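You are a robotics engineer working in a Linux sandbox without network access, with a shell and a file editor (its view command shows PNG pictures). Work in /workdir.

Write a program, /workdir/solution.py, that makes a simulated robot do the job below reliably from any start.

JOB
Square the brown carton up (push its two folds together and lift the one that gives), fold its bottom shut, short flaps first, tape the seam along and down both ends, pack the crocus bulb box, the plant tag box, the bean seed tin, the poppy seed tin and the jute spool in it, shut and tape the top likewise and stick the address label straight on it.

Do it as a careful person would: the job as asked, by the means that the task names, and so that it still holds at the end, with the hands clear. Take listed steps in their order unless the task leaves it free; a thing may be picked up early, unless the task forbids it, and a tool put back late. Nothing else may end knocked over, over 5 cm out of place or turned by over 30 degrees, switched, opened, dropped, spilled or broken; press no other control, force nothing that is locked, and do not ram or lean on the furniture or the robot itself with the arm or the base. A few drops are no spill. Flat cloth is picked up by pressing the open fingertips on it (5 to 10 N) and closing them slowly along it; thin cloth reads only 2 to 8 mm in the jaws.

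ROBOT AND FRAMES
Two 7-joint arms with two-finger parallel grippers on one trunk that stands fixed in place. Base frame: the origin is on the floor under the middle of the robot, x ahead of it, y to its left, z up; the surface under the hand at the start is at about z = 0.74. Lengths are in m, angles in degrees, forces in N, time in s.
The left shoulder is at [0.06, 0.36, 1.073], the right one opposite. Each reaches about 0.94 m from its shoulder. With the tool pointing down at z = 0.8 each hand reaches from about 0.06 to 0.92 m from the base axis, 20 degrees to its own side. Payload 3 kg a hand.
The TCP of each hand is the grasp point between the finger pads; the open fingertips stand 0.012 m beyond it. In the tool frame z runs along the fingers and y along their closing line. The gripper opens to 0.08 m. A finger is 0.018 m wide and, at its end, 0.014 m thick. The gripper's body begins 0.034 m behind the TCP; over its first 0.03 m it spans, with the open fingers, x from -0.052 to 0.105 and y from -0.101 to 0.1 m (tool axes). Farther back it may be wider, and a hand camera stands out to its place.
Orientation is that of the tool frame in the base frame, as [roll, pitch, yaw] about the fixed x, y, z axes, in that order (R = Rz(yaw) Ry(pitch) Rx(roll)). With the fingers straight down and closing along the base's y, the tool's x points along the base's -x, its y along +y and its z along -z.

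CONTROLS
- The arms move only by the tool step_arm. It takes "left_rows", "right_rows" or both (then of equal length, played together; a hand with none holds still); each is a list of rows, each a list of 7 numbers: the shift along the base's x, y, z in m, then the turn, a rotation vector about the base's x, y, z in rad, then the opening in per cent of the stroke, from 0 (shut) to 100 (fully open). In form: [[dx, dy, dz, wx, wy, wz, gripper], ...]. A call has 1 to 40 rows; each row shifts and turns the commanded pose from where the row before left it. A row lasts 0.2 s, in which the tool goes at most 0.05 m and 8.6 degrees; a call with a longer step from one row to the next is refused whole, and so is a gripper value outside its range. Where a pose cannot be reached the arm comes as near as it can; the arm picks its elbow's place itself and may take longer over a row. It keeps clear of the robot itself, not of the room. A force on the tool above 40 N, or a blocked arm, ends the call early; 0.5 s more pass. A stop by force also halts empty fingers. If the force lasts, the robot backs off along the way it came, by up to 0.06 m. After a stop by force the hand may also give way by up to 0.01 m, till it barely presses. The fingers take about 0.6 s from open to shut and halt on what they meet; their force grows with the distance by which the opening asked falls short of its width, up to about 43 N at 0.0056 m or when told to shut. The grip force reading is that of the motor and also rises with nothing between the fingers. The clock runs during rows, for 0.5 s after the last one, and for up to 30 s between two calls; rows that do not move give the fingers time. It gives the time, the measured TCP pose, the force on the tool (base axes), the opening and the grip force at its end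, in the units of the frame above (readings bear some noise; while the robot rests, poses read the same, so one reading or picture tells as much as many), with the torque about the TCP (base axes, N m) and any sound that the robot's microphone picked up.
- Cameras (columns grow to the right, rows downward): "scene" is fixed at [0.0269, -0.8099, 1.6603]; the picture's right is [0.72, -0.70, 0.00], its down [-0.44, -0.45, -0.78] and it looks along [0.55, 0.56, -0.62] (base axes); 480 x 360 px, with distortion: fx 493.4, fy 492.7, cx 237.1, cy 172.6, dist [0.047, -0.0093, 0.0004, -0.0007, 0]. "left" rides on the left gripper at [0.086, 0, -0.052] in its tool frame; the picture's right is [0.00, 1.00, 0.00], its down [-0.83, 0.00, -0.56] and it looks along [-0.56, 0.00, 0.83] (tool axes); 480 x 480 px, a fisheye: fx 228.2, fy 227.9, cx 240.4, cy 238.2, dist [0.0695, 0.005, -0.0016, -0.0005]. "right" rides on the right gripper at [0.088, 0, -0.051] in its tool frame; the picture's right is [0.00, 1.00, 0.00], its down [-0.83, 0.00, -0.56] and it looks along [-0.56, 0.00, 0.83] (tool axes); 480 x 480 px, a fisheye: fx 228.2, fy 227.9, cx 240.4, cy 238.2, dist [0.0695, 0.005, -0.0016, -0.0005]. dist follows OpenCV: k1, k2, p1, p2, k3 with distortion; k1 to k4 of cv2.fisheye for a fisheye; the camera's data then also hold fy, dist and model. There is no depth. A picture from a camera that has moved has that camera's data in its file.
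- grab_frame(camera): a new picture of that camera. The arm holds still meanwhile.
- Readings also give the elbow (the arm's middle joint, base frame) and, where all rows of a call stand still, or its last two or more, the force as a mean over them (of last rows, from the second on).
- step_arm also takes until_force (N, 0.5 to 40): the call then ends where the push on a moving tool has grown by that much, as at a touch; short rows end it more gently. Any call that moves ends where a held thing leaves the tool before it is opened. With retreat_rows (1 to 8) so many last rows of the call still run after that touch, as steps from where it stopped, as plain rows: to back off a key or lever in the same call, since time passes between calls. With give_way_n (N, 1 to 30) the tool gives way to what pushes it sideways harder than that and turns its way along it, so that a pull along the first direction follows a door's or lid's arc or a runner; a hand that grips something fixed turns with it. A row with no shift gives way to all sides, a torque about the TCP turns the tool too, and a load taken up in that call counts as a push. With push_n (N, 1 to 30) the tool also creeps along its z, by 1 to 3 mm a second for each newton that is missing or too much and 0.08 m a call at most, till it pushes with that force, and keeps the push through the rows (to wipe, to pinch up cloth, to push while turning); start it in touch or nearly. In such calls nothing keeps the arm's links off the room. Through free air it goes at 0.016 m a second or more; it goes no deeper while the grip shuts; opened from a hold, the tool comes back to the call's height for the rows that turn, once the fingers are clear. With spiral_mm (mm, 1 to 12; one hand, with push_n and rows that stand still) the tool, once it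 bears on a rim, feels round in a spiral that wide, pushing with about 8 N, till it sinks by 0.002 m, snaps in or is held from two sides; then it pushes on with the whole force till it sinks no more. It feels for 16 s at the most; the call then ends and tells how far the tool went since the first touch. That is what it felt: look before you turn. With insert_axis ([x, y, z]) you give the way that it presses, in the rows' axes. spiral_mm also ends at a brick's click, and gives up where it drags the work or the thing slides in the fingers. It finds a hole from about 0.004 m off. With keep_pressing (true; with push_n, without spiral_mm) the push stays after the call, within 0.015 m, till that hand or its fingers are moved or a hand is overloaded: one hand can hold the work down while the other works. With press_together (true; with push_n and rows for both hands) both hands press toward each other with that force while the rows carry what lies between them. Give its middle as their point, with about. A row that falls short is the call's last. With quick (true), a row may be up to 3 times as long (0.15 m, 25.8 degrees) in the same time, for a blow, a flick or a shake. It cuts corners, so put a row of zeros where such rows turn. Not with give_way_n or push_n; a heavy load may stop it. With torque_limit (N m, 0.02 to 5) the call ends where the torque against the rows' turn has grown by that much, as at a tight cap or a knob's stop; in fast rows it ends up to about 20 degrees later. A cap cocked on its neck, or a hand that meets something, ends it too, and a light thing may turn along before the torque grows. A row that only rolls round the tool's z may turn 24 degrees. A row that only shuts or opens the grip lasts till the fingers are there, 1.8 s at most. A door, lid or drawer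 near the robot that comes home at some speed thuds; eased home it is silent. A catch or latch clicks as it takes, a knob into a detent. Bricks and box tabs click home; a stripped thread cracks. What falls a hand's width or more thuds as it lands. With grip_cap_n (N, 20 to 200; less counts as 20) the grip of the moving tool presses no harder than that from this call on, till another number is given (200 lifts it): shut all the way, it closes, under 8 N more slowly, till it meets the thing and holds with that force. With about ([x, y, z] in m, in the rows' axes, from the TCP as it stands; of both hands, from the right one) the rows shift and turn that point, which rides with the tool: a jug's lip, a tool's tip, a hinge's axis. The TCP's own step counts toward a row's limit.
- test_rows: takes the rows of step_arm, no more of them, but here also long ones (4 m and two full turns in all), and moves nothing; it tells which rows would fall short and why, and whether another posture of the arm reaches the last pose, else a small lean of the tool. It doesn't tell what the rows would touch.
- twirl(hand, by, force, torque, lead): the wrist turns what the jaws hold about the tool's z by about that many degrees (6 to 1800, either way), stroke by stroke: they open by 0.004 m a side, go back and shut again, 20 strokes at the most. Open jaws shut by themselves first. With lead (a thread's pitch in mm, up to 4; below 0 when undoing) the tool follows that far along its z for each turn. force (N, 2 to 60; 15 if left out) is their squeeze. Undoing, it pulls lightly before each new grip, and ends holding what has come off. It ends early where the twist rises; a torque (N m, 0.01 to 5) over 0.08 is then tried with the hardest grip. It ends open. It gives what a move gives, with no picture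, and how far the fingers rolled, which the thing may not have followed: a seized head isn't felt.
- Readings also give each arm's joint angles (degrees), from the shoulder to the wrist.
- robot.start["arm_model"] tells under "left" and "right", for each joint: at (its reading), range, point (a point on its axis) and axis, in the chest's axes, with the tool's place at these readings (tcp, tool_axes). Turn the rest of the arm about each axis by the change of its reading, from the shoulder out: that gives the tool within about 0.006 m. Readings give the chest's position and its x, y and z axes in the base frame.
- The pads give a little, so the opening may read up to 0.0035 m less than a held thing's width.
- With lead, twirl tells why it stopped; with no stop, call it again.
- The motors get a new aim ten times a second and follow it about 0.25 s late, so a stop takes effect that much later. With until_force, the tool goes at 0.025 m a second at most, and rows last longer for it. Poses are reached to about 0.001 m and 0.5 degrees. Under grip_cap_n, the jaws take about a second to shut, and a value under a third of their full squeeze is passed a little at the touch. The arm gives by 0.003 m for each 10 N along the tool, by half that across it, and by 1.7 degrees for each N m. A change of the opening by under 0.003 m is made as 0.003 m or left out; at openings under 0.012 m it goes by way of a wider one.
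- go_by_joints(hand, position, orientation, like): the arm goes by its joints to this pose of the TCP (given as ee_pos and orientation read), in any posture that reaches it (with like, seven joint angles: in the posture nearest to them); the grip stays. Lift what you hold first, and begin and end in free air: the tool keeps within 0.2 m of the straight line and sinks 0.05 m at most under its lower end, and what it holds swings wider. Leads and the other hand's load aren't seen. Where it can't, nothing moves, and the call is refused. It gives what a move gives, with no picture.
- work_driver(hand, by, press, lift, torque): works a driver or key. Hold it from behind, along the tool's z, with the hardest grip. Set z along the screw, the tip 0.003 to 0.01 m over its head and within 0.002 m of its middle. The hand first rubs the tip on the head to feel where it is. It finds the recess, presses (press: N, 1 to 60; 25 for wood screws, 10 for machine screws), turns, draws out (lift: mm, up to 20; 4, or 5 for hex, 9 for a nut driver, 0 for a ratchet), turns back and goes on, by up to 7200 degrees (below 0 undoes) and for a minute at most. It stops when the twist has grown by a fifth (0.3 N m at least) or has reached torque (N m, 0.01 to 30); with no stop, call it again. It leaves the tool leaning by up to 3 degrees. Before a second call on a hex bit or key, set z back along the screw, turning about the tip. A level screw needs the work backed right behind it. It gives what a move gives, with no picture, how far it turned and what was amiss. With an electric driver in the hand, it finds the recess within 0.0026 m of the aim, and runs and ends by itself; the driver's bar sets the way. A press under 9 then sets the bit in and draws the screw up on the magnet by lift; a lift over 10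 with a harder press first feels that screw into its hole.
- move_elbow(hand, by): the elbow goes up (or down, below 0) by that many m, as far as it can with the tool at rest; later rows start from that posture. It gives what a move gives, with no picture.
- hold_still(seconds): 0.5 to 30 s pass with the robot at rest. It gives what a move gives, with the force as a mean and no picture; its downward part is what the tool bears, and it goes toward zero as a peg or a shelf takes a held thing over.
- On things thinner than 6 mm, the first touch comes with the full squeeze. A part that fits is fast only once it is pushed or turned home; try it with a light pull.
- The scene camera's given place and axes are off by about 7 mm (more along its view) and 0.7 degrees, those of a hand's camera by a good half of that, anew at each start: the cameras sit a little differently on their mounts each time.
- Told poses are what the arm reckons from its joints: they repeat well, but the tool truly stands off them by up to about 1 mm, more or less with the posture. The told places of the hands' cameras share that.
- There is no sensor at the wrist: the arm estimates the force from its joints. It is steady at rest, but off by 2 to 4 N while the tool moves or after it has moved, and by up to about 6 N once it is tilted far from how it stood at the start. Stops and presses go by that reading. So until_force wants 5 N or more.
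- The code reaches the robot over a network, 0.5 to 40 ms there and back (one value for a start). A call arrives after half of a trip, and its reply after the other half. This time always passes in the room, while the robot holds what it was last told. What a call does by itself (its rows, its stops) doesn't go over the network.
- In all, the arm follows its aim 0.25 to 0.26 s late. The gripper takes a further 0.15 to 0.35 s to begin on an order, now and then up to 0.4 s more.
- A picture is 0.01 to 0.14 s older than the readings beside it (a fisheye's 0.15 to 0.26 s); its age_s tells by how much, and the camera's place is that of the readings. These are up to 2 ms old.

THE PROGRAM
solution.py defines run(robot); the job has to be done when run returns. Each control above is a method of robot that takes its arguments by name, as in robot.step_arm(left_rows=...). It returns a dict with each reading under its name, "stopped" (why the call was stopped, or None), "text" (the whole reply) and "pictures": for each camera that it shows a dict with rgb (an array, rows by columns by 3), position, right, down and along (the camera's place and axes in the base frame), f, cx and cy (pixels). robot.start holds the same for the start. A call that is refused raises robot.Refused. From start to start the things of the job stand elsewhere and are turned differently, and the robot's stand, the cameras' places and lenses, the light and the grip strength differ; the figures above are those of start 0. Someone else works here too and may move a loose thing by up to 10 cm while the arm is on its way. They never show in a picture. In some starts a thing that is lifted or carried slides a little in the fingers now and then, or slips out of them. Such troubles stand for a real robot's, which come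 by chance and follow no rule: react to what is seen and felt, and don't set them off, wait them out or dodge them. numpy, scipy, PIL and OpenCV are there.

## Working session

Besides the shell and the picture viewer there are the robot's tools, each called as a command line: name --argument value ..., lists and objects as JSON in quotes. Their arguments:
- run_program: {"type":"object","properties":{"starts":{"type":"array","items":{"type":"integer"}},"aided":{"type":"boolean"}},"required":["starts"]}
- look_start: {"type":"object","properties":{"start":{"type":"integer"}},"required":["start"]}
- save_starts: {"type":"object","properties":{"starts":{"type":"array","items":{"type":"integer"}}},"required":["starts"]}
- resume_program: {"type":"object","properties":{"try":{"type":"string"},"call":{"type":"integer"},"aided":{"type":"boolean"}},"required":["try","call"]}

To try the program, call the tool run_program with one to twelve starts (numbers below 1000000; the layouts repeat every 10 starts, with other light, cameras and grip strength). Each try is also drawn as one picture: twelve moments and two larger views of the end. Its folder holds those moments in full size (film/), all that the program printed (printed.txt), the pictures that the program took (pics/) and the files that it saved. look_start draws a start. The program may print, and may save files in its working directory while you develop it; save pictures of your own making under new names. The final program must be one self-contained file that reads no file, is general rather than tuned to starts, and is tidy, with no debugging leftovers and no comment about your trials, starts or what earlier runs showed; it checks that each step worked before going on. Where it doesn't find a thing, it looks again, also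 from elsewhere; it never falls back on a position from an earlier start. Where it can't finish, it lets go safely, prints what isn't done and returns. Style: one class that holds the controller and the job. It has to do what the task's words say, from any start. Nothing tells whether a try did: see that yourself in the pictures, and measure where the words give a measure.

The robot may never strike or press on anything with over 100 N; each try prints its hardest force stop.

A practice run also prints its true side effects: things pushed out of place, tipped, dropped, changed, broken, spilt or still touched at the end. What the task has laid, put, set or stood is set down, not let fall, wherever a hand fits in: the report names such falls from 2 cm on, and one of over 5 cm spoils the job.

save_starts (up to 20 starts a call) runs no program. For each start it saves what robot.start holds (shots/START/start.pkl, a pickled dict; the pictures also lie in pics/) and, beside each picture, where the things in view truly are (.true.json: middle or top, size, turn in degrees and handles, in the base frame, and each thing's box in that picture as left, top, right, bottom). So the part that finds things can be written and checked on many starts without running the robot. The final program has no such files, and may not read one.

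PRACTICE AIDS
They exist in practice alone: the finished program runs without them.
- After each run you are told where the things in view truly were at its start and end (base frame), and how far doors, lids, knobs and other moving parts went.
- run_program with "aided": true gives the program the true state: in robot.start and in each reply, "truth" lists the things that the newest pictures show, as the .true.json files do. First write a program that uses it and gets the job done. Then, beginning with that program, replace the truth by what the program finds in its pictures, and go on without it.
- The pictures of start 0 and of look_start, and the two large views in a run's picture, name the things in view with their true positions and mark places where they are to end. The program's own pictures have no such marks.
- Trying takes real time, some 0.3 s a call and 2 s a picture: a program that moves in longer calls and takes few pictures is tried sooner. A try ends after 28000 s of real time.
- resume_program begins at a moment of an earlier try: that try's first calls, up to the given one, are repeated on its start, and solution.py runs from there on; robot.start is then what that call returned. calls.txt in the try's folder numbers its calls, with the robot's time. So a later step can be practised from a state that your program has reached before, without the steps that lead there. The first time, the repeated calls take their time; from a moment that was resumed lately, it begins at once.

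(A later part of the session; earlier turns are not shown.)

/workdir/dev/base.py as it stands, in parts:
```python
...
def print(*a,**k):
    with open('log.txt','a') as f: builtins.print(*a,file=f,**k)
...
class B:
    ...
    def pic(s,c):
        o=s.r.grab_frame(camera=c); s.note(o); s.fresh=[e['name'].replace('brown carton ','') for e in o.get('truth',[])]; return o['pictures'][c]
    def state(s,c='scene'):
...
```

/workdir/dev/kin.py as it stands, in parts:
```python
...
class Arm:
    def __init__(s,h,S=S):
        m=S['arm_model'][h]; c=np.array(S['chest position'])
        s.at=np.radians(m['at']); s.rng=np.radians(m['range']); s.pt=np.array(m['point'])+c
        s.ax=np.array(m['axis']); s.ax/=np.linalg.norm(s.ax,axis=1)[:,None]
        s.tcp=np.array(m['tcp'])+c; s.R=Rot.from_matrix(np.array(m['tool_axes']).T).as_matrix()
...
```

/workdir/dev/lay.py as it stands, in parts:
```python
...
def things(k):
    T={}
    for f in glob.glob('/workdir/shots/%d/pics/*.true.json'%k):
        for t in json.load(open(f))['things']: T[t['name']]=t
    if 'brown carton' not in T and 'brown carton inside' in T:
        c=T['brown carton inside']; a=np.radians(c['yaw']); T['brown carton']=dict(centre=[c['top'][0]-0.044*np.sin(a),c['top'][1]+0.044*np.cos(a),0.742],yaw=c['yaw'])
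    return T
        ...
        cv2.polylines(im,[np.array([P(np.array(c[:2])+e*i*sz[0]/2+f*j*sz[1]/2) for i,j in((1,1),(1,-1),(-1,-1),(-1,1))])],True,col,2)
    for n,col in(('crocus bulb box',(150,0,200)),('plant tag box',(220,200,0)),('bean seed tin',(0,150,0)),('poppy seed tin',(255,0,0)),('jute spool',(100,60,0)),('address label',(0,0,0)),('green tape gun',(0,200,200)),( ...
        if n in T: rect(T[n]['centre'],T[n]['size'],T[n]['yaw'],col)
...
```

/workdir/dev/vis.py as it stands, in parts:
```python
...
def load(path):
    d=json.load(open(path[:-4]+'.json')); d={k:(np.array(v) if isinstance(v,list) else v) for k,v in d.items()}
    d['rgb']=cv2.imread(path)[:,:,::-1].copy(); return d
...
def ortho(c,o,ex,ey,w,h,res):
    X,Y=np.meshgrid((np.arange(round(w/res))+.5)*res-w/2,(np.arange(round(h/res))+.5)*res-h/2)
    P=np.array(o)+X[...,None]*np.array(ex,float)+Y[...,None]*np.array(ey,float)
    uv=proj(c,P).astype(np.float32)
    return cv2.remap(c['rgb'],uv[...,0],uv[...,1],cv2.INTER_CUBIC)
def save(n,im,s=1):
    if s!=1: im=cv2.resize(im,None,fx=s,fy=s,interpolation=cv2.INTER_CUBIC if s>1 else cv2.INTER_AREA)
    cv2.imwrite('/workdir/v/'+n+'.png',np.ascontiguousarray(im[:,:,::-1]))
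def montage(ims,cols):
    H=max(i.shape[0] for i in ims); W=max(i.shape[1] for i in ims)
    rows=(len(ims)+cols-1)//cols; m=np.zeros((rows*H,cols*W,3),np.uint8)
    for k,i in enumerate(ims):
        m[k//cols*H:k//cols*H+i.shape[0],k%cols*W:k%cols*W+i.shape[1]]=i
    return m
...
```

View /workdir/v/m.png

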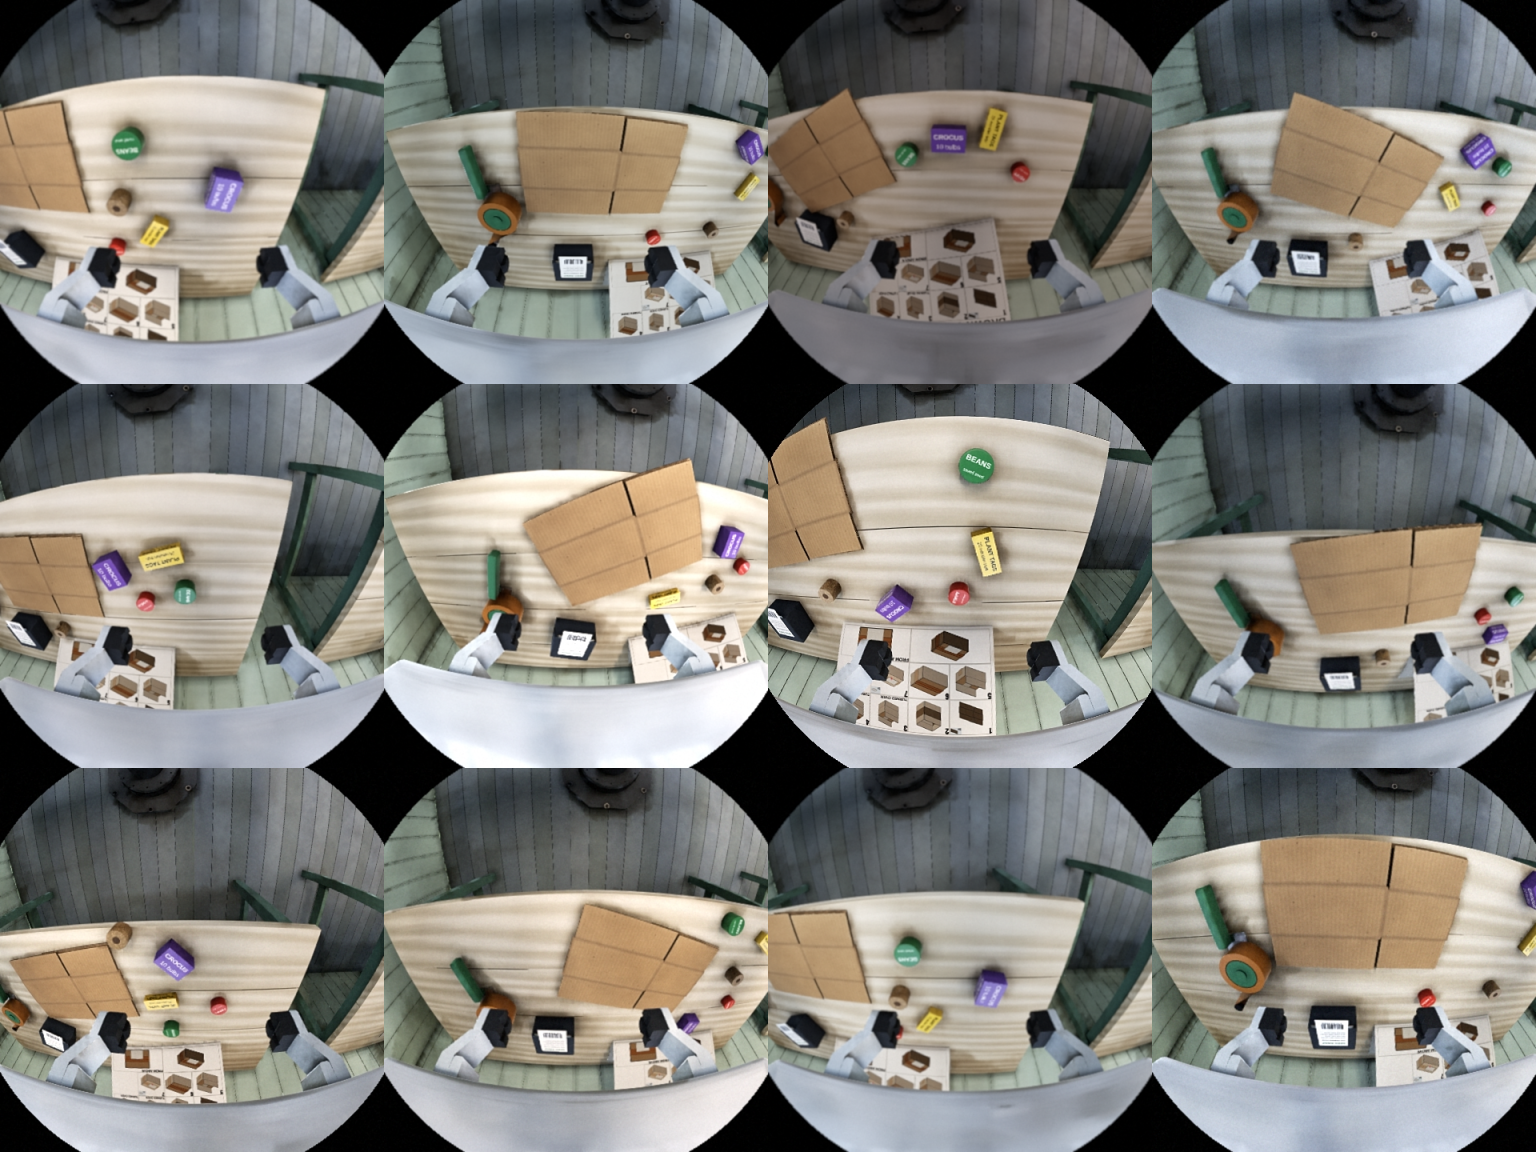

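```bash
cd /workdir/dev; python3 - <<'EOF'
from vis import *
from lay import things
import pickle
ims=[]
for k in range(10):
    out=[]
    for cam,y0 in(('left',0.2),('right',-0.35)):
        c=load('/workdir/shots/%d/pics/000_%s.png'%(k,cam))
        im=ortho(c,(0.8,y0,0.74),(0,-1,0),(-1,0,0),0.55 if cam=='left' else 0.55,0.7,0.0035); out.append(im)
    im=np.hstack(out); g=im.astype(float).mean(2)
    e=[]
    for y in (0.35,0.2,-0.4,-0.5):
        u=int((0.475-y)/0.0035); col=g[:,u-2:u+3].mean(1); d=col[130:-3]-col[133:]; e.append(round(1.15-(np.argmax(d)+132)*0.0035,3))
    print(k,e); cv2.putText(im,str(k),(4,14),0,0.5,(255,0,0),1)
    for x in(0.5,0.9,1.0): im[int((1.15-x)/0.0035),::4]=(255,0,0)
    ims.append(im)
save('m',montage(ims,4),1.2)
print(things(17)['carton leaflet'], things(3)['green tape gun'])
for k in range(3):
    S=pickle.load(open('/workdir/shots/%d/start.pkl'%k,'rb')); print(S['left_ee_pos'],S['left_orientation'],S['right_ee_pos'],S['right_orientation'],S['chest position'])
print(S.keys(), S['pictures']['left'].keys())
EOF
cut -c1-300 ../runs/028_start6/log.txt | head -12
```

```text
0 [np.float64(0.513), np.float64(0.513), np.float64(0.513), np.float64(0.513)]
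1 [np.float64(0.513), np.float64(0.513), np.float64(0.52), np.float64(0.52)]
2 [np.float64(0.52), np.float64(0.516), np.float64(0.513), np.float64(0.509)]
3 [np.float64(0.516), np.float64(0.516), np.float64(0.523), np.float64(0.523)]
4 [np.float64(0.52), np.float64(0.516), np.float64(0.495), np.float64(0.495)]
5 [np.float64(0.516), np.float64(0.516), np.float64(0.52), np.float64(0.52)]
6 [np.float64(0.523), np.float64(0.516), np.float64(0.53), np.float64(0.513)]
7 [np.float64(0.516), np.float64(0.516), np.float64(0.513), np.float64(0.509)]
8 [np.float64(0.558), np.float64(0.555), np.float64(0.562), np.float64(0.558)]
9 [np.float64(0.513), np.float64(0.597), np.float64(0.52), np.float64(0.52)]
  S: bb=90 bt=2 bw=90 fb=89 ft=1 rb=90 [('brown ', [0.639, -0.225, 0.866], -18.0, 90)]
  tube M [ 0.6632 -0.1521  0.866 ] yaw -18.0 th 89.6 sg 1.0 fresh
r t 204.3 [ 0.8516 -0.2155  1.1525] e [ 0.2 -0.1  0.5] 0.5 F [0.7, 1.6, 0.1] w 0.0 [-28, 46, 41, 73, 71, 60, 73]
     roller s,n,z [149.   -1.   50.9] tq [-0.25, -0.13, -0.28] FL [-3.5, -0.8, 17.8]
r t 206.1 [ 0.8621 -0.2176  1.0474] e [0.6 1.  0.4] 0.1 F [1.2, 2.7, 0.1] w 0.0 [-26, 56, 38, 71, 71, 61, 70]
     roller s,n,z [145.2   1.3 -49.6] tq [-0.12, -0.1, -0.15] FL [-3.1, 0.5, 18.0]
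  S: bb=90 bt=2 bw=90 fb=89 rb=90 rt=0 rw=89 []
r t 207.8 [ 0.8397 -0.2105  1.047 ] e [ 0.5  0.9 -0. ] 0.1 F [0.3, 2.7, 0.6] w 0.0 [-28, 52, 40, 79, 74, 59, 67]
     roller s,n,z [121.7   1.2 -50. ] tq [-0.08, -0.11, -0.34] FL [-2.4, -0.1, 17.1]
  S: bb=90 bt=2 bw=90 fb=89 rb=90 rt=0 rw=89 []
r t 209.2 [ 0.8397 -0.2109  1.067 ] e [ 0.5  0.5 -0. ] 0.1 F [-0.2, 3.2, -1.7] w 0.0 [-28, 50, 40, 79, 74, 59, 68]
     roller s,n,z [121.6   0.5 -29.9] tq [0.02, -0.15, -0.57] FL [-2.6, -0.1, 17.5]Traceback (most recent call last):
  File "<stdin>", line 18, in <module>
KeyError: 'green tape gun'
```

View /workdir/v/m.png

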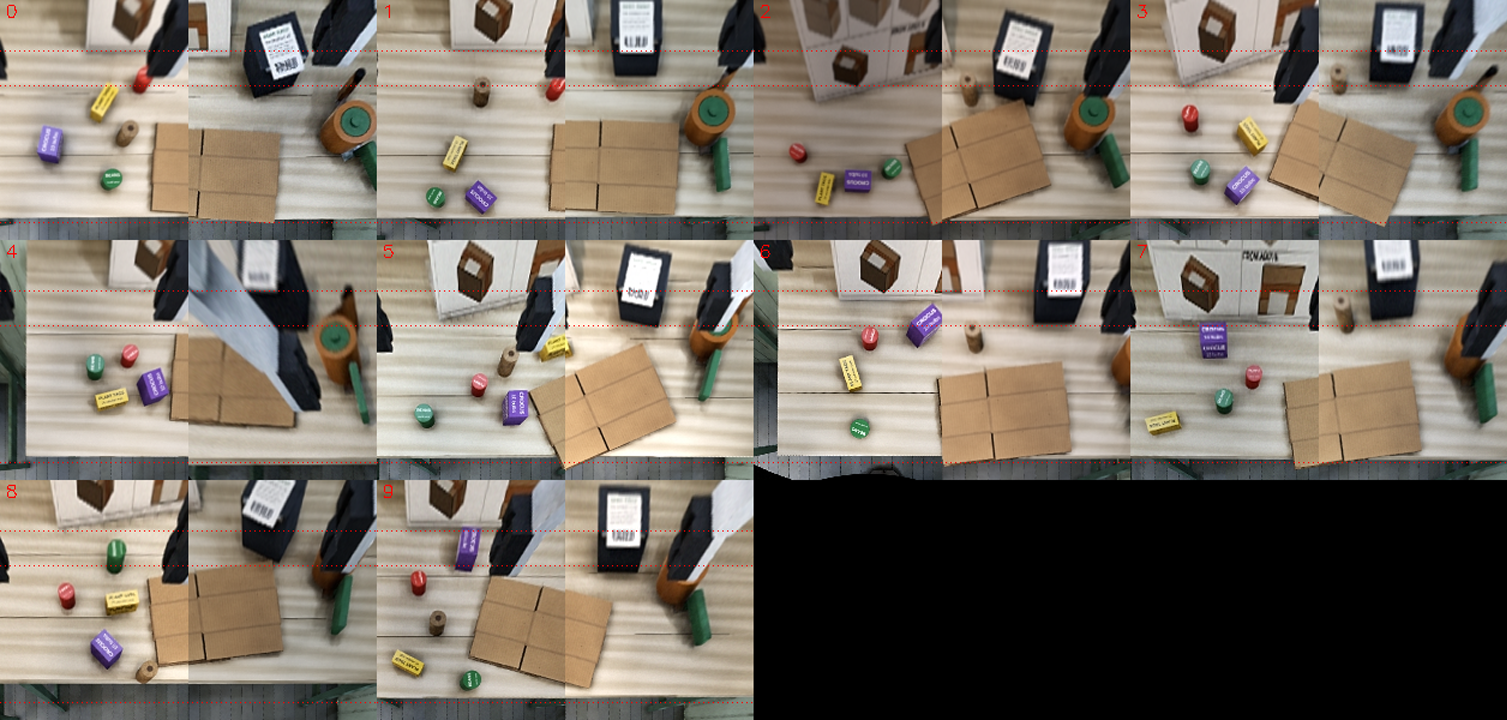

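```bash
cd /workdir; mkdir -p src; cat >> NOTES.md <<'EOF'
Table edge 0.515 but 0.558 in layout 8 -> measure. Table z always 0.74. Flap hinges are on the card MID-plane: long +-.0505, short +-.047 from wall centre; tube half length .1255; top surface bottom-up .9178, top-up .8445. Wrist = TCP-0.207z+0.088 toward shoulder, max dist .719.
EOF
cat > src/a_head.py <<'EOF'
"""Square up, tape, pack and label a carton with two arms.

Lengths are in metres and angles in degrees. A pose is (position, rotation, opening in per cent);
a stop is a dict from hand to pose. The carton's seam points away from the robot while it is
worked on, so its short flaps are called near and far, and its long flaps left and right.
"""
import itertools
from types import SimpleNamespace

import cv2
import numpy as np
from scipy.optimize import least_squares
from scipy.spatial.transform import Rotation

LEFT, RIGHT = "left", "right"
SIDE = {LEFT: 1, RIGHT: -1}
AHEAD, ACROSS, UP = np.eye(3)
DOWN = np.diag([-1.0, 1.0, -1.0])

# The robot.
SHOULDER = {LEFT: np.array([0.06, 0.36, 1.073]), RIGHT: np.array([0.06, -0.36, 1.073])}
WRIST_BACK, WRIST_ASIDE, ARM_REACH = 0.207, 0.088, 0.706
TIP, HALF_FINGER, STROKE = 0.012, 0.009, 0.08
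BODY = 0.034                                    # from the grasp point back to the gripper's body
HAND_BOXES = [((-0.03, -0.102, -0.10), (0.03, 0.102, -BODY)),
              ((-0.052, -0.018, -0.085), (-0.03, 0.018, -0.045)),
              ((0.074, -0.016, -0.07), (0.106, 0.016, -0.038)),
              ((-0.055, -0.055, -0.26), (0.055, 0.055, -0.11))]

# The things.
TABLE = 0.74
LONG, WIDE, WALL, FLAP, CARD = 0.22, 0.15, 0.101, 0.075, 0.0035
HALF_TUBE = WALL / 2 + FLAP
FLAPS = ("right", "far", "left", "near")
LYING, UPRIGHT, ON_END = "lying", "upright", "on end"
GOODS = {"crocus bulb box": (0.070, 0.050, 0.040), "plant tag box": (0.085, 0.036, 0.024),
         "bean seed tin": (0.050, 0.050, 0.032), "poppy seed tin": (0.044, 0.044, 0.028),
         "jute spool": (0.044, 0.044, 0.040)}
LABEL_LONG, LABEL_WIDE, LABEL_HEIGHT = 0.114, 0.076, 0.075
GUN_GRIP_HEIGHT = 0.031
ROLLER = np.array([-0.185, -0.0325, 0.002])     # the gun's roller, in the frame of the hand on it


def sind(angle):
    return np.sin(np.radians(angle))


def cosd(angle):
    return np.cos(np.radians(angle))


def unit(vector):
    return np.asarray(vector, float) / np.linalg.norm(vector)


def wrap(angle, period=360):
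    return (angle + period / 2) % period - period / 2


def steps(first, last, size):
    """Even steps of at most that size from first (left out) to last."""
    return np.linspace(first, last, int(np.ceil(abs(last - first) / size + 1e-9)) + 1)[1:]


def about(axis, angle):
    return Rotation.from_rotvec(np.asarray(axis) * np.radians(angle)).as_matrix()


def altered(thing, **changes):
    return SimpleNamespace(**{**vars(thing), **changes})


def axes(thing):
    """The thing's place on the table, its heading, and the direction to the left of that."""
    along = np.array([cosd(thing.yaw), sind(thing.yaw), 0.0])
    return np.array([thing.x, thing.y, TABLE]), along, np.cross(UP, along)


def blend(first, last, share):
    """The first thing, moved and sheared that share of the way to the last."""
    keys = [key for key in ("x", "y", "yaw", "shear") if key in vars(first)]
    return altered(first, **{key: (1 - share) * getattr(first, key) + share * getattr(last, key)
                             for key in keys})


def pointing(fingers, camera):
    """The rotation of a hand whose fingers point one way and whose camera stands out another."""
    z = unit(fingers)
    x = unit(camera - z * (camera @ z))
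    return np.column_stack([x, np.cross(z, x), z])


def leaning(toward, lean, camera):
    """The rotation of a hand that points down and leans toward a level direction."""
    return pointing(-UP * cosd(lean) - toward * sind(lean), camera)


def tips_at(point, turn, opening):
    return point - TIP * turn[:, 2], turn, opening


def tips_on(point, normal, turn, opening):
    """The pose in which an edge of the fingertips touches a face at that point."""
    return tips_at(point + normal * HALF_FINGER * abs(turn[:, 0] @ normal), turn, opening)


def shifted(stop, by=0.0, opening=None):
    return {hand: (place + by, turn, jaw if opening is None else opening)
            for hand, (place, turn, jaw) in stop.items()}


def lean_and_spin(hand, turn):
    """Splits a rotation into a lean from the vertical and a spin within the wrist's range."""
    axis = np.cross(-UP, turn[:, 2])
    lean = axis / max(np.linalg.norm(axis), 1e-9) * np.arccos(np.clip(-turn[2, 2], -1, 1))
    rest = Rotation.from_rotvec(-lean).as_matrix() @ turn @ DOWN
    middle = -50 * SIDE[hand]
    return lean, middle + wrap(np.degrees(np.arctan2(rest[1, 0], rest[0, 0])) - middle)


def in_reach(hand, place, turn):
    arm = place - WRIST_BACK * turn[:, 2] - SHOULDER[hand]
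    along = arm @ turn[:, 2]
    spin = lean_and_spin(hand, turn)[1] * -SIDE[hand]
    return (np.hypot(along, np.sqrt(arm @ arm - along ** 2) - WRIST_ASIDE) < ARM_REACH
            and -60 <= spin <= 200)


def block(middle, *edges):
    """The corners of a block with these three edges."""
    return middle + np.array(list(itertools.product((-0.5, 0.5), repeat=3))) @ np.array(edges)


def drum(middle, axis, radius):
    """Points on the rims of a cylinder; the axis is as long as the cylinder."""
    first = unit(np.cross(axis, axis[[1, 2, 0]] * (1, 2, 3) + 1e-3))
    angles = np.arange(0, 360, 20)[:, None]
    rim = radius * (first * cosd(angles) + np.cross(unit(axis), first) * sind(angles))
    return middle + np.vstack([rim + axis / 2, rim - axis / 2])


def filled(low, high, spacing=0.012):
    """A grid of points that fills a box."""
    lines = [np.linspace(a, b, int((b - a) / spacing) + 2) for a, b in zip(low, high)]
    return np.stack(np.meshgrid(*lines), -1).reshape(-1, 3)


def hinges(carton):
    """For each flap, in the tube's own frame: the middle of its wall, its outward normal, and
    the way along the wall."""
    slant = np.array([cosd(carton.shear), sind(carton.shear), 0.0])
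    walls = {"left": (slant * WIDE / 2, ACROSS, AHEAD * LONG),
             "far": (AHEAD * LONG / 2, np.cross(slant, UP), slant * WIDE)}
    walls["right"], walls["near"] = ((-middle, -out, way) for middle, out, way in walls.values())
    return {name: (middle + out * CARD / 2, out, way) for name, (middle, out, way) in walls.items()}


def hinge_height(name):
    return WALL / 2 - (CARD if name in ("near", "far") else 0.0)


def flap_axes(out, angle, up=UP):
    """The way along a flap from its hinge, and its outer normal; 0 is upright and 90 is shut."""
    return up * cosd(angle) - out * sind(angle), out * cosd(angle) + up * sind(angle)


def carton_middle(carton):
    """The middle of the walls of an upright carton."""
    return axes(carton)[0] + UP * ((WALL + CARD) / 2 if carton.taped else HALF_TUBE)


def carton_top(carton):
    return carton_middle(carton) + UP * (WALL + CARD) / 2


def flap_hinge(carton, name):
    """The middle of an upper flap's hinge on an upright carton, and its wall's outward normal."""
    middle, out, _ = hinges(carton)[name]
    turn = about(UP, carton.yaw)
    return carton_middle(carton) + turn @ middle + UP * hinge_height(name), turn @ out


def carton_parts(carton):
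    """The corners of the twelve panels."""
    panels = []
    for name, (middle, out, way) in hinges(carton).items():
        panels.append(block(middle, way, UP * WALL, out * CARD))
        for up, angle in ((UP, getattr(carton, name)), (-UP, 90 * carton.taped)):
            along, normal = flap_axes(out, angle, up)
            panels.append(block(middle + up * hinge_height(name) + along * FLAP / 2,
                                way, along * FLAP, normal * CARD))
    tipped = {UPRIGHT: np.eye(3), LYING: about(AHEAD, 90), ON_END: about(ACROSS, -90)}
    panels = np.array(panels) @ (about(UP, carton.yaw) @ tipped[carton.stance]).T
    return list(panels + axes(carton)[0] - UP * panels[::3 if carton.stance != UPRIGHT else 1, :, 2].min())


def good_parts(good):
    foot, along, left = axes(good)
    edges = np.array([along, left, UP]) * np.array(good.size)[:, None]
    middle = foot + edges[2] / 2
    if good.axis is None:
        return [block(middle, *edges)]
    return [drum(middle, edges[good.axis], good.size[1] / 2)]


def gun_parts(gun):
    """Handle, tape roll and roller arm of the tape gun, whose place is that of the grip on it."""
    foot, along, left = axes(gun)
    middle = foot + UP * (GUN_GRIP_HEIGHT - 0.002)
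    return [block(middle - along * 0.05, along * 0.135, left * 0.022, UP * 0.03),
            drum(middle + along * 0.078 + left * 0.026, UP * 0.052, 0.054),
            block(middle + along * 0.165 - left * 0.015, along * 0.07, left * 0.06, UP * 0.056)]


def feeder_parts(label):
    foot, along, left = axes(label)
    return [block(foot + along * 0.026 + UP * LABEL_HEIGHT / 2, along * 0.118, left * 0.12,
                  UP * LABEL_HEIGHT),
            block(foot + UP * LABEL_HEIGHT, along * LABEL_LONG, left * LABEL_WIDE, UP * 0.001)]


def relief(parts, margin):
    """A function that counts the points lying under the top of a part or within a margin of it."""
    cell, corner = 0.004, np.array([0.2, -1.0])
    heights = np.full((300, 450), TABLE, np.float32)
    for part in sorted(parts, key=lambda part: part[:, 2].max()):
        outline = np.round((part[:, 1::-1] - corner[::-1]) / cell).astype(np.int32)
        cv2.fillConvexPoly(heights, cv2.convexHull(outline), float(part[:, 2].max() + 0.004))
    size = 2 * round(margin / cell) + 1
    heights = cv2.dilate(heights, cv2.getStructuringElement(cv2.MORPH_ELLIPSE, (size, size)))

    def hits(points):
        index = np.round((points[:, :2] - corner) / cell).astype(int)
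        index = np.clip(index, 0, np.array(heights.shape) - 1)
        return int(np.sum(points[:, 2] < heights[index[:, 0], index[:, 1]]))
    return hits


HAND_POINTS = np.vstack([filled(*box) for box in HAND_BOXES])


def hand_points(pose):
    place, turn, opening = pose
    gap = opening / 200 * STROKE
    finger = np.vstack([filled((-HALF_FINGER, gap, -0.012), (HALF_FINGER, gap + 0.014, TIP), 0.008),
                        filled((-HALF_FINGER, gap, -BODY), (HALF_FINGER, gap + 0.034, -0.016))])
    return place + np.vstack([HAND_POINTS, finger, finger * (1, -1, 1)]) @ turn.T


EOF
cat > src/c_motion.py <<'EOF'
class Packer:
    """Drives both arms through the job."""

    def __init__(self, robot):
        self.robot = robot
        self.reply = robot.start
        self.aim = {hand: (*self.measured(hand), 100) for hand in SIDE}
        self.mounts = {hand: np.zeros(6) for hand in SIDE}
        self.table_edge = self.place = self.carton = self.gun = self.gun_home = self.label = None
        self.goods = {}
        self.spots = {"near": [], "far": [], "left": [], "right": []}

    # ---------------------------------------------------------------- moving

    def measured(self, hand):
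        turn = Rotation.from_euler("xyz", self.reply[hand + "_orientation"], degrees=True)
        return np.array(self.reply[hand + "_ee_pos"]), turn.as_matrix()

    def width(self, hand):
        return self.reply[hand + "_grip_width"]

    def force(self, hand):
        return np.array(self.reply[hand + "_contact_force"])

    def here(self, *hands):
        return {hand: self.aim[hand] for hand in hands}

    def move(self, *stops, speed=0.04, turning=7.0, **options):
        """Goes straight from stop to stop, at so many metres and degrees a row. Tells whether a
        touch that was asked for ended it early, and raises RuntimeError if anything else did."""
        aim, rows = dict(self.aim), []
        hands = sorted({hand for stop in stops for hand in stop})
        for stop in stops:
            goal = {**aim, **stop}
            ways = {hand: np.r_[goal[hand][0] - aim[hand][0],
                                Rotation.from_matrix(goal[hand][1] @ aim[hand][1].T).as_rotvec()]
                    for hand in hands}
            count = max(max(np.linalg.norm(way[:3]) / speed,
                            np.degrees(np.linalg.norm(way[3:])) / turning) for way in ways.values())
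            count = max(1, int(np.ceil(count - 1e-6)))
            rows += [{hand: [*map(float, ways[hand] / count), float(goal[hand][2])]
                      for hand in hands}] * count
            aim = goal
        for first in range(0, len(rows), 40):
            batch = rows[first:first + 40]
            self.reply = self.robot.step_arm(
                **{hand + "_rows": [row[hand] for row in batch] for hand in hands}, **options)
            stopped = self.reply["stopped"]
            if stopped or "out of reach" in self.reply["text"]:
                for hand in hands:
                    self.aim[hand] = (*self.measured(hand), batch[0][hand][6])
                if stopped and "until_force" in options:
                    return True
                raise RuntimeError(f"a move ended early ({stopped or 'out of reach'})")
        self.aim = aim
        return False

    def grip(self, opening, *hands, **options):
        self.move(shifted(self.here(*hands), opening=opening), **options)

    def travel(self, *stops, speed=0.045):
        """Moves through free air, turning each wrist the way round that its range allows."""
        path, aim = [], dict(self.aim)
        for stop in stops:
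            ends = {hand: [(pose[0], *lean_and_spin(hand, pose[1])) for pose in (aim[hand], goal)]
                    for hand, goal in stop.items()}
            count = max(max(np.linalg.norm(b[0] - a[0]) / speed,
                            (np.degrees(np.linalg.norm(b[1] - a[1])) + abs(b[2] - a[2])) / 8)
                        for a, b in ends.values())
            for share in steps(0, 1, 1 / max(count, 1)):
                path.append({})
                for hand, (a, b) in ends.items():
                    place, lean, spin = (p + share * (q - p) for p, q in zip(a, b))
                    turn = Rotation.from_rotvec(lean).as_matrix() @ about(UP, spin) @ DOWN
                    path[-1][hand] = (place, turn, stop[hand][2])
            aim.update(stop)
        self.move(*path, speed=speed, turning=8.3)

    def raised(self, stop, height):
        """The stop with each hand lifted to at least that height over the table."""
        return {hand: (place + UP * max(0.0, TABLE + height - place[2]), turn, jaw)
                for hand, (place, turn, jaw) in stop.items()}

    def hop(self, stop, height, speed=0.045):
        """Travels to a stop by way of that height over the table."""
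        self.travel(self.raised(self.here(*stop), height), self.raised(stop, height), stop,
                    speed=speed)

    def parked(self, hand):
        """A pose out of the other hand's way, from which the camera sees its side of the table."""
        return {hand: (np.array([0.64, -0.12 + 0.34 * SIDE[hand], TABLE + 0.32]), DOWN, 100)}

EOF
cat > src/e_job.py <<'EOF'
    # ---------------------------------------------------------------- choosing places

    def surroundings(self, but=None):
        parts = gun_parts(self.gun) + feeder_parts(self.label)
        for name, good in self.goods.items():
            if name != but:
                parts += good_parts(good)
        return parts

    def clearest(self, places, points_at):
        """Of these places, in order of liking, the one where the points stay clearest of things."""
        reliefs = [relief(self.surroundings(), margin) for margin in (0.004, 0.012, 0.024)]
        return min(places, key=lambda place: [hits(points_at(place)) for hits in reliefs])

    @staticmethod
    def footprint(thing, low, high):
        return (axes(thing)[0] + UP * 0.002
                + filled((*low, 0), (*high, 0)) @ about(UP, thing.yaw).T)

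    def choose_place(self):
        """Where the carton is worked on: on the table, clear of things, in reach of both arms."""
        x = max(0.64, self.table_edge + 0.10)
        y = -0.14 + 1.3 * (x - 0.64)
        places = [SimpleNamespace(x=x, y=y + aside, yaw=0.0)
                  for aside in (0, 0.02, -0.02, 0.04, 0.06, -0.04, 0.08)]
        self.place = self.clearest(places, lambda place: self.footprint(place, (-0.14, -0.09),
                                                                        (0.14, 0.09)))

    def off_place(self, carton):
        return (np.hypot(carton.x - self.place.x, carton.y - self.place.y) > 0.025
                or abs(carton.yaw - self.place.yaw) > 8)

    # ---------------------------------------------------------------- squaring up

    def slide_blank(self):
        """Slides the flat carton, under both hands, to where its folds are free to take."""
        blank = self.carton

        def pressing(at, height=0.004):
            foot, along, _ = axes(at)
            return {hand: tips_at(foot - along * side * 0.12 + UP * height,
                                  pointing(-UP, -along * side), 100) for hand, side in SIDE.items()}

        def room(at):
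            hands = self.on_folds(at, at.shear, -0.008)
            return np.vstack([self.footprint(at, (-0.185, -0.125), (0.185, 0.125)),
                              *map(hand_points, hands.values())])

        x = max(0.645, self.table_edge + 0.12)
        places = [altered(blank, x=x + ahead, y=-0.17 + aside, yaw=-85.0)
                  for ahead in (0, 0.03) for aside in sorted(np.arange(-9, 10) / 100, key=abs)]
        if abs(blank.x - x) < 0.04 and abs(blank.y + 0.17) < 0.09 and abs(blank.yaw + 85) < 9:
            places.insert(0, blank)
        goal = self.clearest(places, room)
        if goal is blank:
            return
        self.hop(pressing(blank, 0.04), 0.25)
        self.move(pressing(blank), speed=0.008)
        self.move(*(pressing(blend(blank, goal, share)) for share in steps(0, 1, 0.2)),
                  speed=0.012, turning=3)
        self.move(pressing(goal, 0.03), speed=0.01)
        self.see_carton(goal)

    @staticmethod
    def on_folds(tube, angle, squeeze):
        """Both hands at the folds of a lying tube that they have sheared to that angle."""
        foot, along, _ = axes(tube)
        right_fold = foot + along * ((LONG + WIDE * cosd(tube.shear)) / 2
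                                     + WIDE * min(0.0, cosd(angle)))
        left_fold = right_fold - along * (LONG + WIDE * cosd(angle))

        # The left hand pushes with its fingers, and with its body once the wall is steep.
        lean = max(0.0, angle - 84)
        turn = leaning(-along, lean, -along)
        height = 0.002 + 2 * HALF_FINGER * sind(lean)
        body = turn @ (-0.043, 0, -0.057)
        wall = ((height + body[2] - CARD) * cosd(angle) - CARD) / sind(max(angle, 1))
        push = min(-CARD * sind(angle), wall - body @ along) + squeeze
        left = (left_fold + along * push + UP * height - turn @ (-HALF_FINGER, 0, TIP), turn, 70)

        turn = leaning(along, np.interp(angle, (28, 62), (0, 25)), along)
        contact = (right_fold + along * (CARD * sind(angle) - squeeze)
                   + UP * (0.005 + WIDE * sind(max(angle - 2, 0))))
        depth = min(0.012, 0.003 + 0.045 * sind(angle))
        return {LEFT: left, RIGHT: (contact - turn @ (-HALF_FINGER, 0, TIP - depth), turn, 70)}

    def open_tube(self, widest):
        """Pushes the folds together, lifts the right one, and bends the creases past square."""
        if self.carton.shear < 10:
            self.slide_blank()
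        tube = self.carton
        first = max(2.0, tube.shear)

        def at(angle):
            return self.on_folds(tube, angle, np.interp(angle, (15, 25, 55), (0.0125, 0.006, 0.002)))

        ready = self.on_folds(tube, first, -0.008)
        self.hop(shifted(ready, UP * 0.08), 0.25)
        self.move(ready, speed=0.015)
        self.move(at(first), *map(at, steps(first, max(first, 15), 2)), speed=0.005)
        self.move(*map(at, steps(max(first, 15), widest, 5)), speed=0.01, turning=4)
        self.move(*(self.on_folds(tube, angle, 0.0) for angle in steps(widest, 45, 6)),
                  self.on_folds(tube, 45, -0.012), speed=0.012, turning=4)
        _, along, _ = axes(tube)
        x, y, _ = axes(tube)[0] + along * WIDE * (cosd(tube.shear) - cosd(45)) / 2
        self.see_carton(altered(tube, x=x, y=y, shear=45.0))

    def stand_up(self):
        """Pinches the upper bottom flap, tips the tube onto its top end and turns it into place."""
        tube = self.carton
        foot, along, ahead = axes(tube)
        depth = WIDE * sind(tube.shear) + 2 * CARD
        pivot = foot + ahead * HALF_TUBE
        pinch = foot - ahead * (HALF_TUBE - 0.012) + UP * (depth - CARD / 2)
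        fingers = (ahead * cosd(25) - along * sind(25)) * cosd(6) - UP * sind(6)
        turn = pointing(fingers, np.cross(UP, fingers))
        back = foot + ahead * (self.place.x - tube.x - depth / 2) - pivot

        def tipped(angle, lift=0.003):
            about_pivot = about(-along, angle)
            return (pivot + back * sind(angle) + about_pivot @ (pinch - pivot) + UP * lift,
                    about(-along, angle * 87 / 90) @ turn, 0)

        x, y, _ = pivot + back + ahead * depth / 2
        stood = altered(tube, stance=UPRIGHT, x=x, y=y)
        goal = altered(stood, **vars(self.place))

        def turned(share, lift=0.003):
            place, rotation, _ = tipped(90, lift)
            spin = about(UP, share * (goal.yaw - stood.yaw))
            return {RIGHT: (axes(blend(stood, goal, share))[0] + spin @ (place - axes(stood)[0]),
                            spin @ rotation, 0)}

        taking = {RIGHT: (pinch, turn, 60)}
        self.travel({**self.parked(LEFT), RIGHT: (np.array([0.48, -0.36, 1.05]), DOWN, 60)},
                    shifted(taking, UP * 0.12 - fingers * 0.07), shifted(taking, -fingers * 0.05))
        self.move(taking, speed=0.012)
        self.grip(0, RIGHT)
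        self.move(*({RIGHT: tipped(angle)} for angle in steps(0, 90, 4)), speed=0.02, turning=4.1)
        self.move(*map(turned, steps(0, 1, 0.06)), turned(1, -0.001), speed=0.02, turning=5.5)
        self.grip(35, RIGHT)
        self.move(shifted(self.here(RIGHT), UP * 0.05), speed=0.02)
        self.see_carton(goal)

    @staticmethod
    def pinch_pose(carton, name, camera, offset, lean, opening):
        """A hand on the edge of a flap, off its middle and leaning toward the camera's side."""
        hinge, out = flap_hinge(carton, name)
        along, _ = flap_axes(out, getattr(carton, name))
        return (hinge + camera * offset + along * (FLAP - 0.012),
                pointing(-along * cosd(lean) - camera * sind(lean), camera), opening)

    def square_tube(self):
        """Holds both long flaps, shears the walls until they stay square, and bends these flaps
        outward so that the short ones can be reached."""
        tube = self.carton

        def holding(at, lift=0.0, opening=0):
            along = axes(at)[1]
            lean = np.interp(at.shear, (47, 90), (25, 5))
            return shifted({hand: self.pinch_pose(at, hand, -along * side, 0.08, lean, opening)
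                            for hand, side in SIDE.items()}, UP * lift)

        def spread(angle):
            return altered(square, left=angle, right=angle)

        placed = altered(tube, left=0.0, right=0.0, **vars(self.place))
        square = altered(placed, shear=90.0)
        self.hop(holding(tube, 0.05, 45), 0.33)
        self.move(holding(tube, 0, 45), speed=0.015)
        self.grip(0, LEFT, RIGHT)
        self.move(*(holding(altered(blend(tube, placed, share), left=tube.left * (1 - share),
                                    right=tube.right * (1 - share)), 0.003)
                    for share in steps(0, 1, 0.2)), speed=0.015, turning=5)
        angles = [*steps(tube.shear, 126, 6), *steps(126, 90, 6)]
        self.move(*(holding(altered(placed, shear=angle), 0.003) for angle in angles),
                  holding(square), speed=0.012)
        self.move(*(holding(spread(angle)) for angle in [*steps(0, -64, 5), *steps(-64, -35, 5)]),
                  speed=0.012, turning=5)
        self.grip(40, LEFT, RIGHT)
        self.move({hand: (place - turn[:, 2] * 0.04, turn, jaw)
                   for hand, (place, turn, jaw) in self.aim.items()}, speed=0.02)
        self.see_carton(spread(-31.0))

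    # ---------------------------------------------------------------- folding

    @staticmethod
    def push_pose(carton, name, angle, lean, opening, gap=0.0, aside=0.0, face=1):
        """A hand whose fingertips push a flap on its outer face, or on its inner one (-1)."""
        hinge, out = flap_hinge(carton, name)
        along, normal = flap_axes(out, angle)
        point = hinge + along * 0.058 + face * normal * (CARD / 2 + gap) + aside * axes(carton)[1]
        return tips_on(point, face * normal, leaning(out, lean, out), opening)

    def fold_short_flaps(self):
        """Folds both short flaps in at once, past shut, so that they stay leaning in."""
        carton = self.carton
        first = min(carton.near, carton.far)

        def at(angle, gap=0.0):
            return {hand: self.push_pose(carton, name, angle, np.clip(angle / 5, 0, 15), 0, gap)
                    for hand, name in ((LEFT, "near"), (RIGHT, "far"))}

        self.hop(shifted(at(first, 0.018), UP * 0.05), carton_top(carton)[2] - TABLE + 0.14)
        self.move(at(first, 0.018), speed=0.02)
        self.move(*map(at, [first, *steps(first, 112, 8), *steps(112, 50, 10)]), speed=0.01)
        self.see_carton(altered(carton, near=55.0, far=55.0))

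    def fold_long_flaps(self):
        """Folds the long flaps over the short ones, and ends with the left hand holding both."""
        carton = self.carton
        _, along, left = axes(carton)
        top = carton_top(carton)
        height = top[2] - TABLE + 0.14

        def pushing(hand, angle, gap=0.0):
            lean = np.interp(angle, (-78, -25, 90), (80, 35, 35))
            return {hand: self.push_pose(carton, hand, angle, lean, 70, gap,
                                         0.05 if hand == RIGHT else -0.02)}

        def approach(hand):
            ready = pushing(hand, getattr(carton, hand), 0.014)
            outside = shifted(ready, left * SIDE[hand] * 0.04)
            self.hop(outside, height)
            self.move(ready, speed=0.015)

        def fold(hand, first, last):
            self.move(*(pushing(hand, angle) for angle in [first, *steps(first, last, 8)]),
                      speed=0.009, turning=6)

        # The gripper's body holds both short flaps down, with the fingers in the gap between them.
        holding = {LEFT: (top + left * 0.05 - UP * (CARD + BODY + 0.005), pointing(-UP, left), 0)}
        self.hop(shifted(holding, UP * 0.09), height)
        self.move(holding, speed=0.008)
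        approach(RIGHT)
        fold(RIGHT, carton.right, 48)
        self.move(shifted(holding, UP * 0.02), speed=0.008)
        self.move(shifted(holding, UP * 0.15))
        fold(RIGHT, 48, 90)
        self.move(pushing(RIGHT, 90, -0.005), speed=0.004)
        approach(LEFT)
        fold(LEFT, carton.left, 90)
        self.move(pushing(LEFT, 90, -0.002), pushing(LEFT, 90, -0.002), speed=0.004)
        fold(LEFT, 90, 35)

        # The left hand comes down again across the seam, while the right one steadies the carton.
        def astride(angle, gap=0.0):
            hinge, out = flap_hinge(carton, LEFT)
            edge = hinge + flap_axes(out, angle)[0] * FLAP - along * 0.085
            return {LEFT: tips_on(edge + UP * (CARD / 2 + gap), UP, leaning(-along, 20, -along), 0)}

        self.move(shifted(self.here(LEFT), left * 0.05 + UP * 0.05))
        self.travel(shifted(astride(40), UP * 0.05))
        self.move(*(astride(angle) for angle in steps(32, 90, 8)), astride(90, -0.0055), speed=0.007)
        self.move(shifted(self.here(RIGHT), UP * 0.03 - left * 0.01), speed=0.008)
        self.carton = altered(carton, **dict.fromkeys(FLAPS, 90.0))

    # ---------------------------------------------------------------- taping

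    def gun_grip(self, gun, opening):
        return {RIGHT: (axes(gun)[0] + UP * GUN_GRIP_HEIGHT, about(UP, gun.yaw) @ DOWN, opening)}

    def take_gun(self):
        self.move(shifted(self.here(RIGHT), UP * 0.05 - ACROSS * 0.1))
        self.hop(shifted(self.gun_grip(self.gun, 100), UP * 0.2), 0.25)
        self.see_gun()
        taking = self.gun_grip(self.gun, 65)
        self.travel(shifted(taking, UP * 0.07))
        self.move(taking, speed=0.015)
        self.grip(0, RIGHT, grip_cap_n=200)
        if not 0.018 < self.width(RIGHT) < 0.027:
            raise RuntimeError("the tape gun's handle is not in the fingers")
        self.move(shifted(self.here(RIGHT), UP * 0.04), speed=0.012)

    def return_gun(self):
        laying = self.gun_grip(self.gun_home, 0)
        self.travel(shifted(laying, UP * 0.27), shifted(laying, UP * 0.03), speed=0.03)
        self.move(laying, speed=0.006)
        self.grip(65, RIGHT)
        self.move(shifted(self.here(RIGHT), UP * 0.1), speed=0.025)
        self.gun = self.gun_home

    def hold_aside(self, carton, ahead):
        """The left hand presses on the left rim of the shut carton, out of the seam's way."""
        _, along, left = axes(carton)
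        holding = {LEFT: tips_on(carton_top(carton) + left * 0.06 + along * ahead - UP * 0.0055,
                                 UP, leaning(left, 45, left), 70)}
        self.travel(shifted(holding, left * 0.06 + UP * 0.07), shifted(holding, UP * 0.03))
        self.move(holding, speed=0.007)

    def let_go_aside(self, carton):
        self.move(shifted(self.here(LEFT), UP * 0.03), speed=0.008)
        self.travel(shifted(self.here(LEFT), axes(carton)[2] * 0.1 + UP * 0.06), self.parked(LEFT))

    def tape_seam(self):
        """Runs the gun up the far end, along the seam and down the near end, and cuts the tape."""
        carton = self.carton
        _, along, left = axes(carton)
        top, end = carton_top(carton), LONG / 2 + CARD

        def roller(ahead, height, slope, aside=0.0):
            turn = pointing(left, UP * sind(slope) - along * cosd(slope))
            return {RIGHT: (top + along * ahead + left * aside + UP * height - turn @ ROLLER, turn, 0)}

        self.take_gun()
        self.travel(self.raised(self.here(RIGHT), 0.3), roller(0.12, 0.1, 70, -0.15),
                    roller(end + 0.035, 0.05, 95), speed=0.03)
        self.move(roller(end + 0.03, -0.052, 100), speed=0.02)
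        self.move(roller(end + 0.007, -0.052, 100), speed=0.004)
        self.move(roller(end + 0.007, 0.0, 100),
                  *(roller(end + 0.007 * cosd(a), 0.0105 * sind(a), 100 - a / 3) for a in (30, 60, 90)),
                  speed=0.005)
        self.move(roller(0.04, 0.0105, 70), speed=0.008)
        self.move(shifted(self.here(LEFT), UP * 0.04), speed=0.008)
        self.move(shifted(self.here(LEFT), left * 0.15 + UP * 0.02))
        self.hold_aside(carton, 0.0)
        self.move(roller(-0.04, 0.0095, 60), roller(-end, 0.008, 40), speed=0.01)
        self.move(*(roller(-end - 0.006 * sind(a), 0.008 * cosd(a), 40 - a / 6) for a in (30, 60, 90)),
                  speed=0.005)
        self.move(roller(-end - 0.006, -0.03, 25), speed=0.005)
        self.move(roller(-end - 0.006, -0.062, 25), speed=0.005)
        self.move(roller(-end - 0.008, -0.062, 50), speed=0.005, turning=4)
        if "snap" not in self.reply["text"]:
            print("the tape was not heard to part")
        self.move(roller(-end - 0.04, -0.062, 52), speed=0.008)
        self.move(roller(-end - 0.04, 0.06, 70), speed=0.02)
        self.let_go_aside(carton)
        self.return_gun()
        self.see_carton(carton)

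    # ---------------------------------------------------------------- turning over

    def quarter_turn(self, first, last, opening, squeeze):
        """Takes the carton between the fingertips and tips it away from the robot by a quarter
        turn. First and last tell where it is held: ahead of its place, and over the table."""
        carton, goal = self.carton, altered(self.carton, **vars(self.place))

        def holding(share, gap, lift=0.0):
            foot, along, left = axes(blend(carton, goal, share))
            angle = 90 * share
            point = (foot + along * (first[0] + share * (last[0] - first[0]))
                     + UP * (first[1] * cosd(angle) + last[1] * sind(angle) + lift))
            camera = about(left, angle - 90) @ UP
            return {hand: tips_at(point + left * side * (WIDE / 2 + CARD + gap),
                                  pointing(-left * side, camera), opening)
                    for hand, side in SIDE.items()}

        self.travel(holding(0, 0.07, 0.14), holding(0, 0.03))
        self.move(holding(0, -squeeze), speed=0.006)
        self.move(*(holding(share, -squeeze, 0.008) for share in [0, *steps(0, 1, 1 / 18)]),
                  speed=0.014, turning=5.1)
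        self.move(holding(1, -squeeze), speed=0.004)
        self.move(holding(1, 0.03), speed=0.008)
        self.travel(holding(1, 0.07, 0.14))
        return goal

    def tip_on_end(self):
        goal = self.quarter_turn((0.0, 0.15), (0.03, LONG / 2 + CARD), 25, 0.006)
        self.see_carton(altered(goal, stance=ON_END, taped=True, x=goal.x + 0.03 + HALF_TUBE - 0.15 + 0.0,
                                **dict.fromkeys(FLAPS, 0.0)))

    def tip_upright(self):
        goal = self.quarter_turn((-0.085, 0.155), (0.155 - LONG / 2 - CARD, 0.085 + (WALL + CARD) / 2),
                                 60, 0.010)
        self.see_carton(altered(goal, stance=UPRIGHT))

    # ---------------------------------------------------------------- packing

    def spread_long_flaps(self):
        """Bends the long top flaps right down, so that they stay out of the hand's way."""
        carton = self.carton
        first = max(carton.left, carton.right)

        def at(angle, gap=0.0):
            return {hand: self.push_pose(carton, hand, angle, 20, 70, gap, face=-1) for hand in SIDE}

        self.hop(shifted(at(first, 0.009), UP * 0.04), 0.26)
        self.move(at(first, 0.009), speed=0.01)
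        self.move(*map(at, [*steps(first, -148, 10), *steps(-148, -50, 12)]), speed=0.012)
        self.see_carton(altered(carton, left=-77.0, right=-77.0))

    def shift_carton(self, goal):
        """Moves the open carton over the table by its two short flaps."""
        carton = self.carton

        def holding(at, lift=0.0, opening=0):
            left = axes(at)[2]
            return shifted({hand: self.pinch_pose(at, name, left * SIDE[hand], 0.055, 0, opening)
                            for hand, name in ((LEFT, "near"), (RIGHT, "far"))}, UP * lift)

        self.hop(holding(carton, 0.05, 35), 0.26)
        self.move(holding(carton, 0, 35), speed=0.015)
        self.grip(0, LEFT, RIGHT, grip_cap_n=200)
        self.move(*(holding(blend(carton, goal, share), 0.003) for share in [0, *steps(0, 1, 0.25)]),
                  holding(goal), speed=0.012, turning=3)
        self.grip(35, LEFT, RIGHT)
        self.move(holding(goal, 0.05, 35), speed=0.02)
        self.see_carton(goal)

    @staticmethod
    def grasps(good):
        """Ways to take a good from above, each with its cost, its pose, and the good's corners in
        the frame of the hand that has it."""
        foot, along, _ = axes(good)
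        if good.axis == 2:
            ways = [(spin, 0, good.size[1], 0.0) for spin in range(0, 360, 15)]
        else:
            ways = [(good.yaw + quarter * 90, askew, good.size[1 - quarter % 2], 3.0 * (quarter % 2))
                    for quarter in range(4) for askew in (0, 14, -14, 26, -26)]
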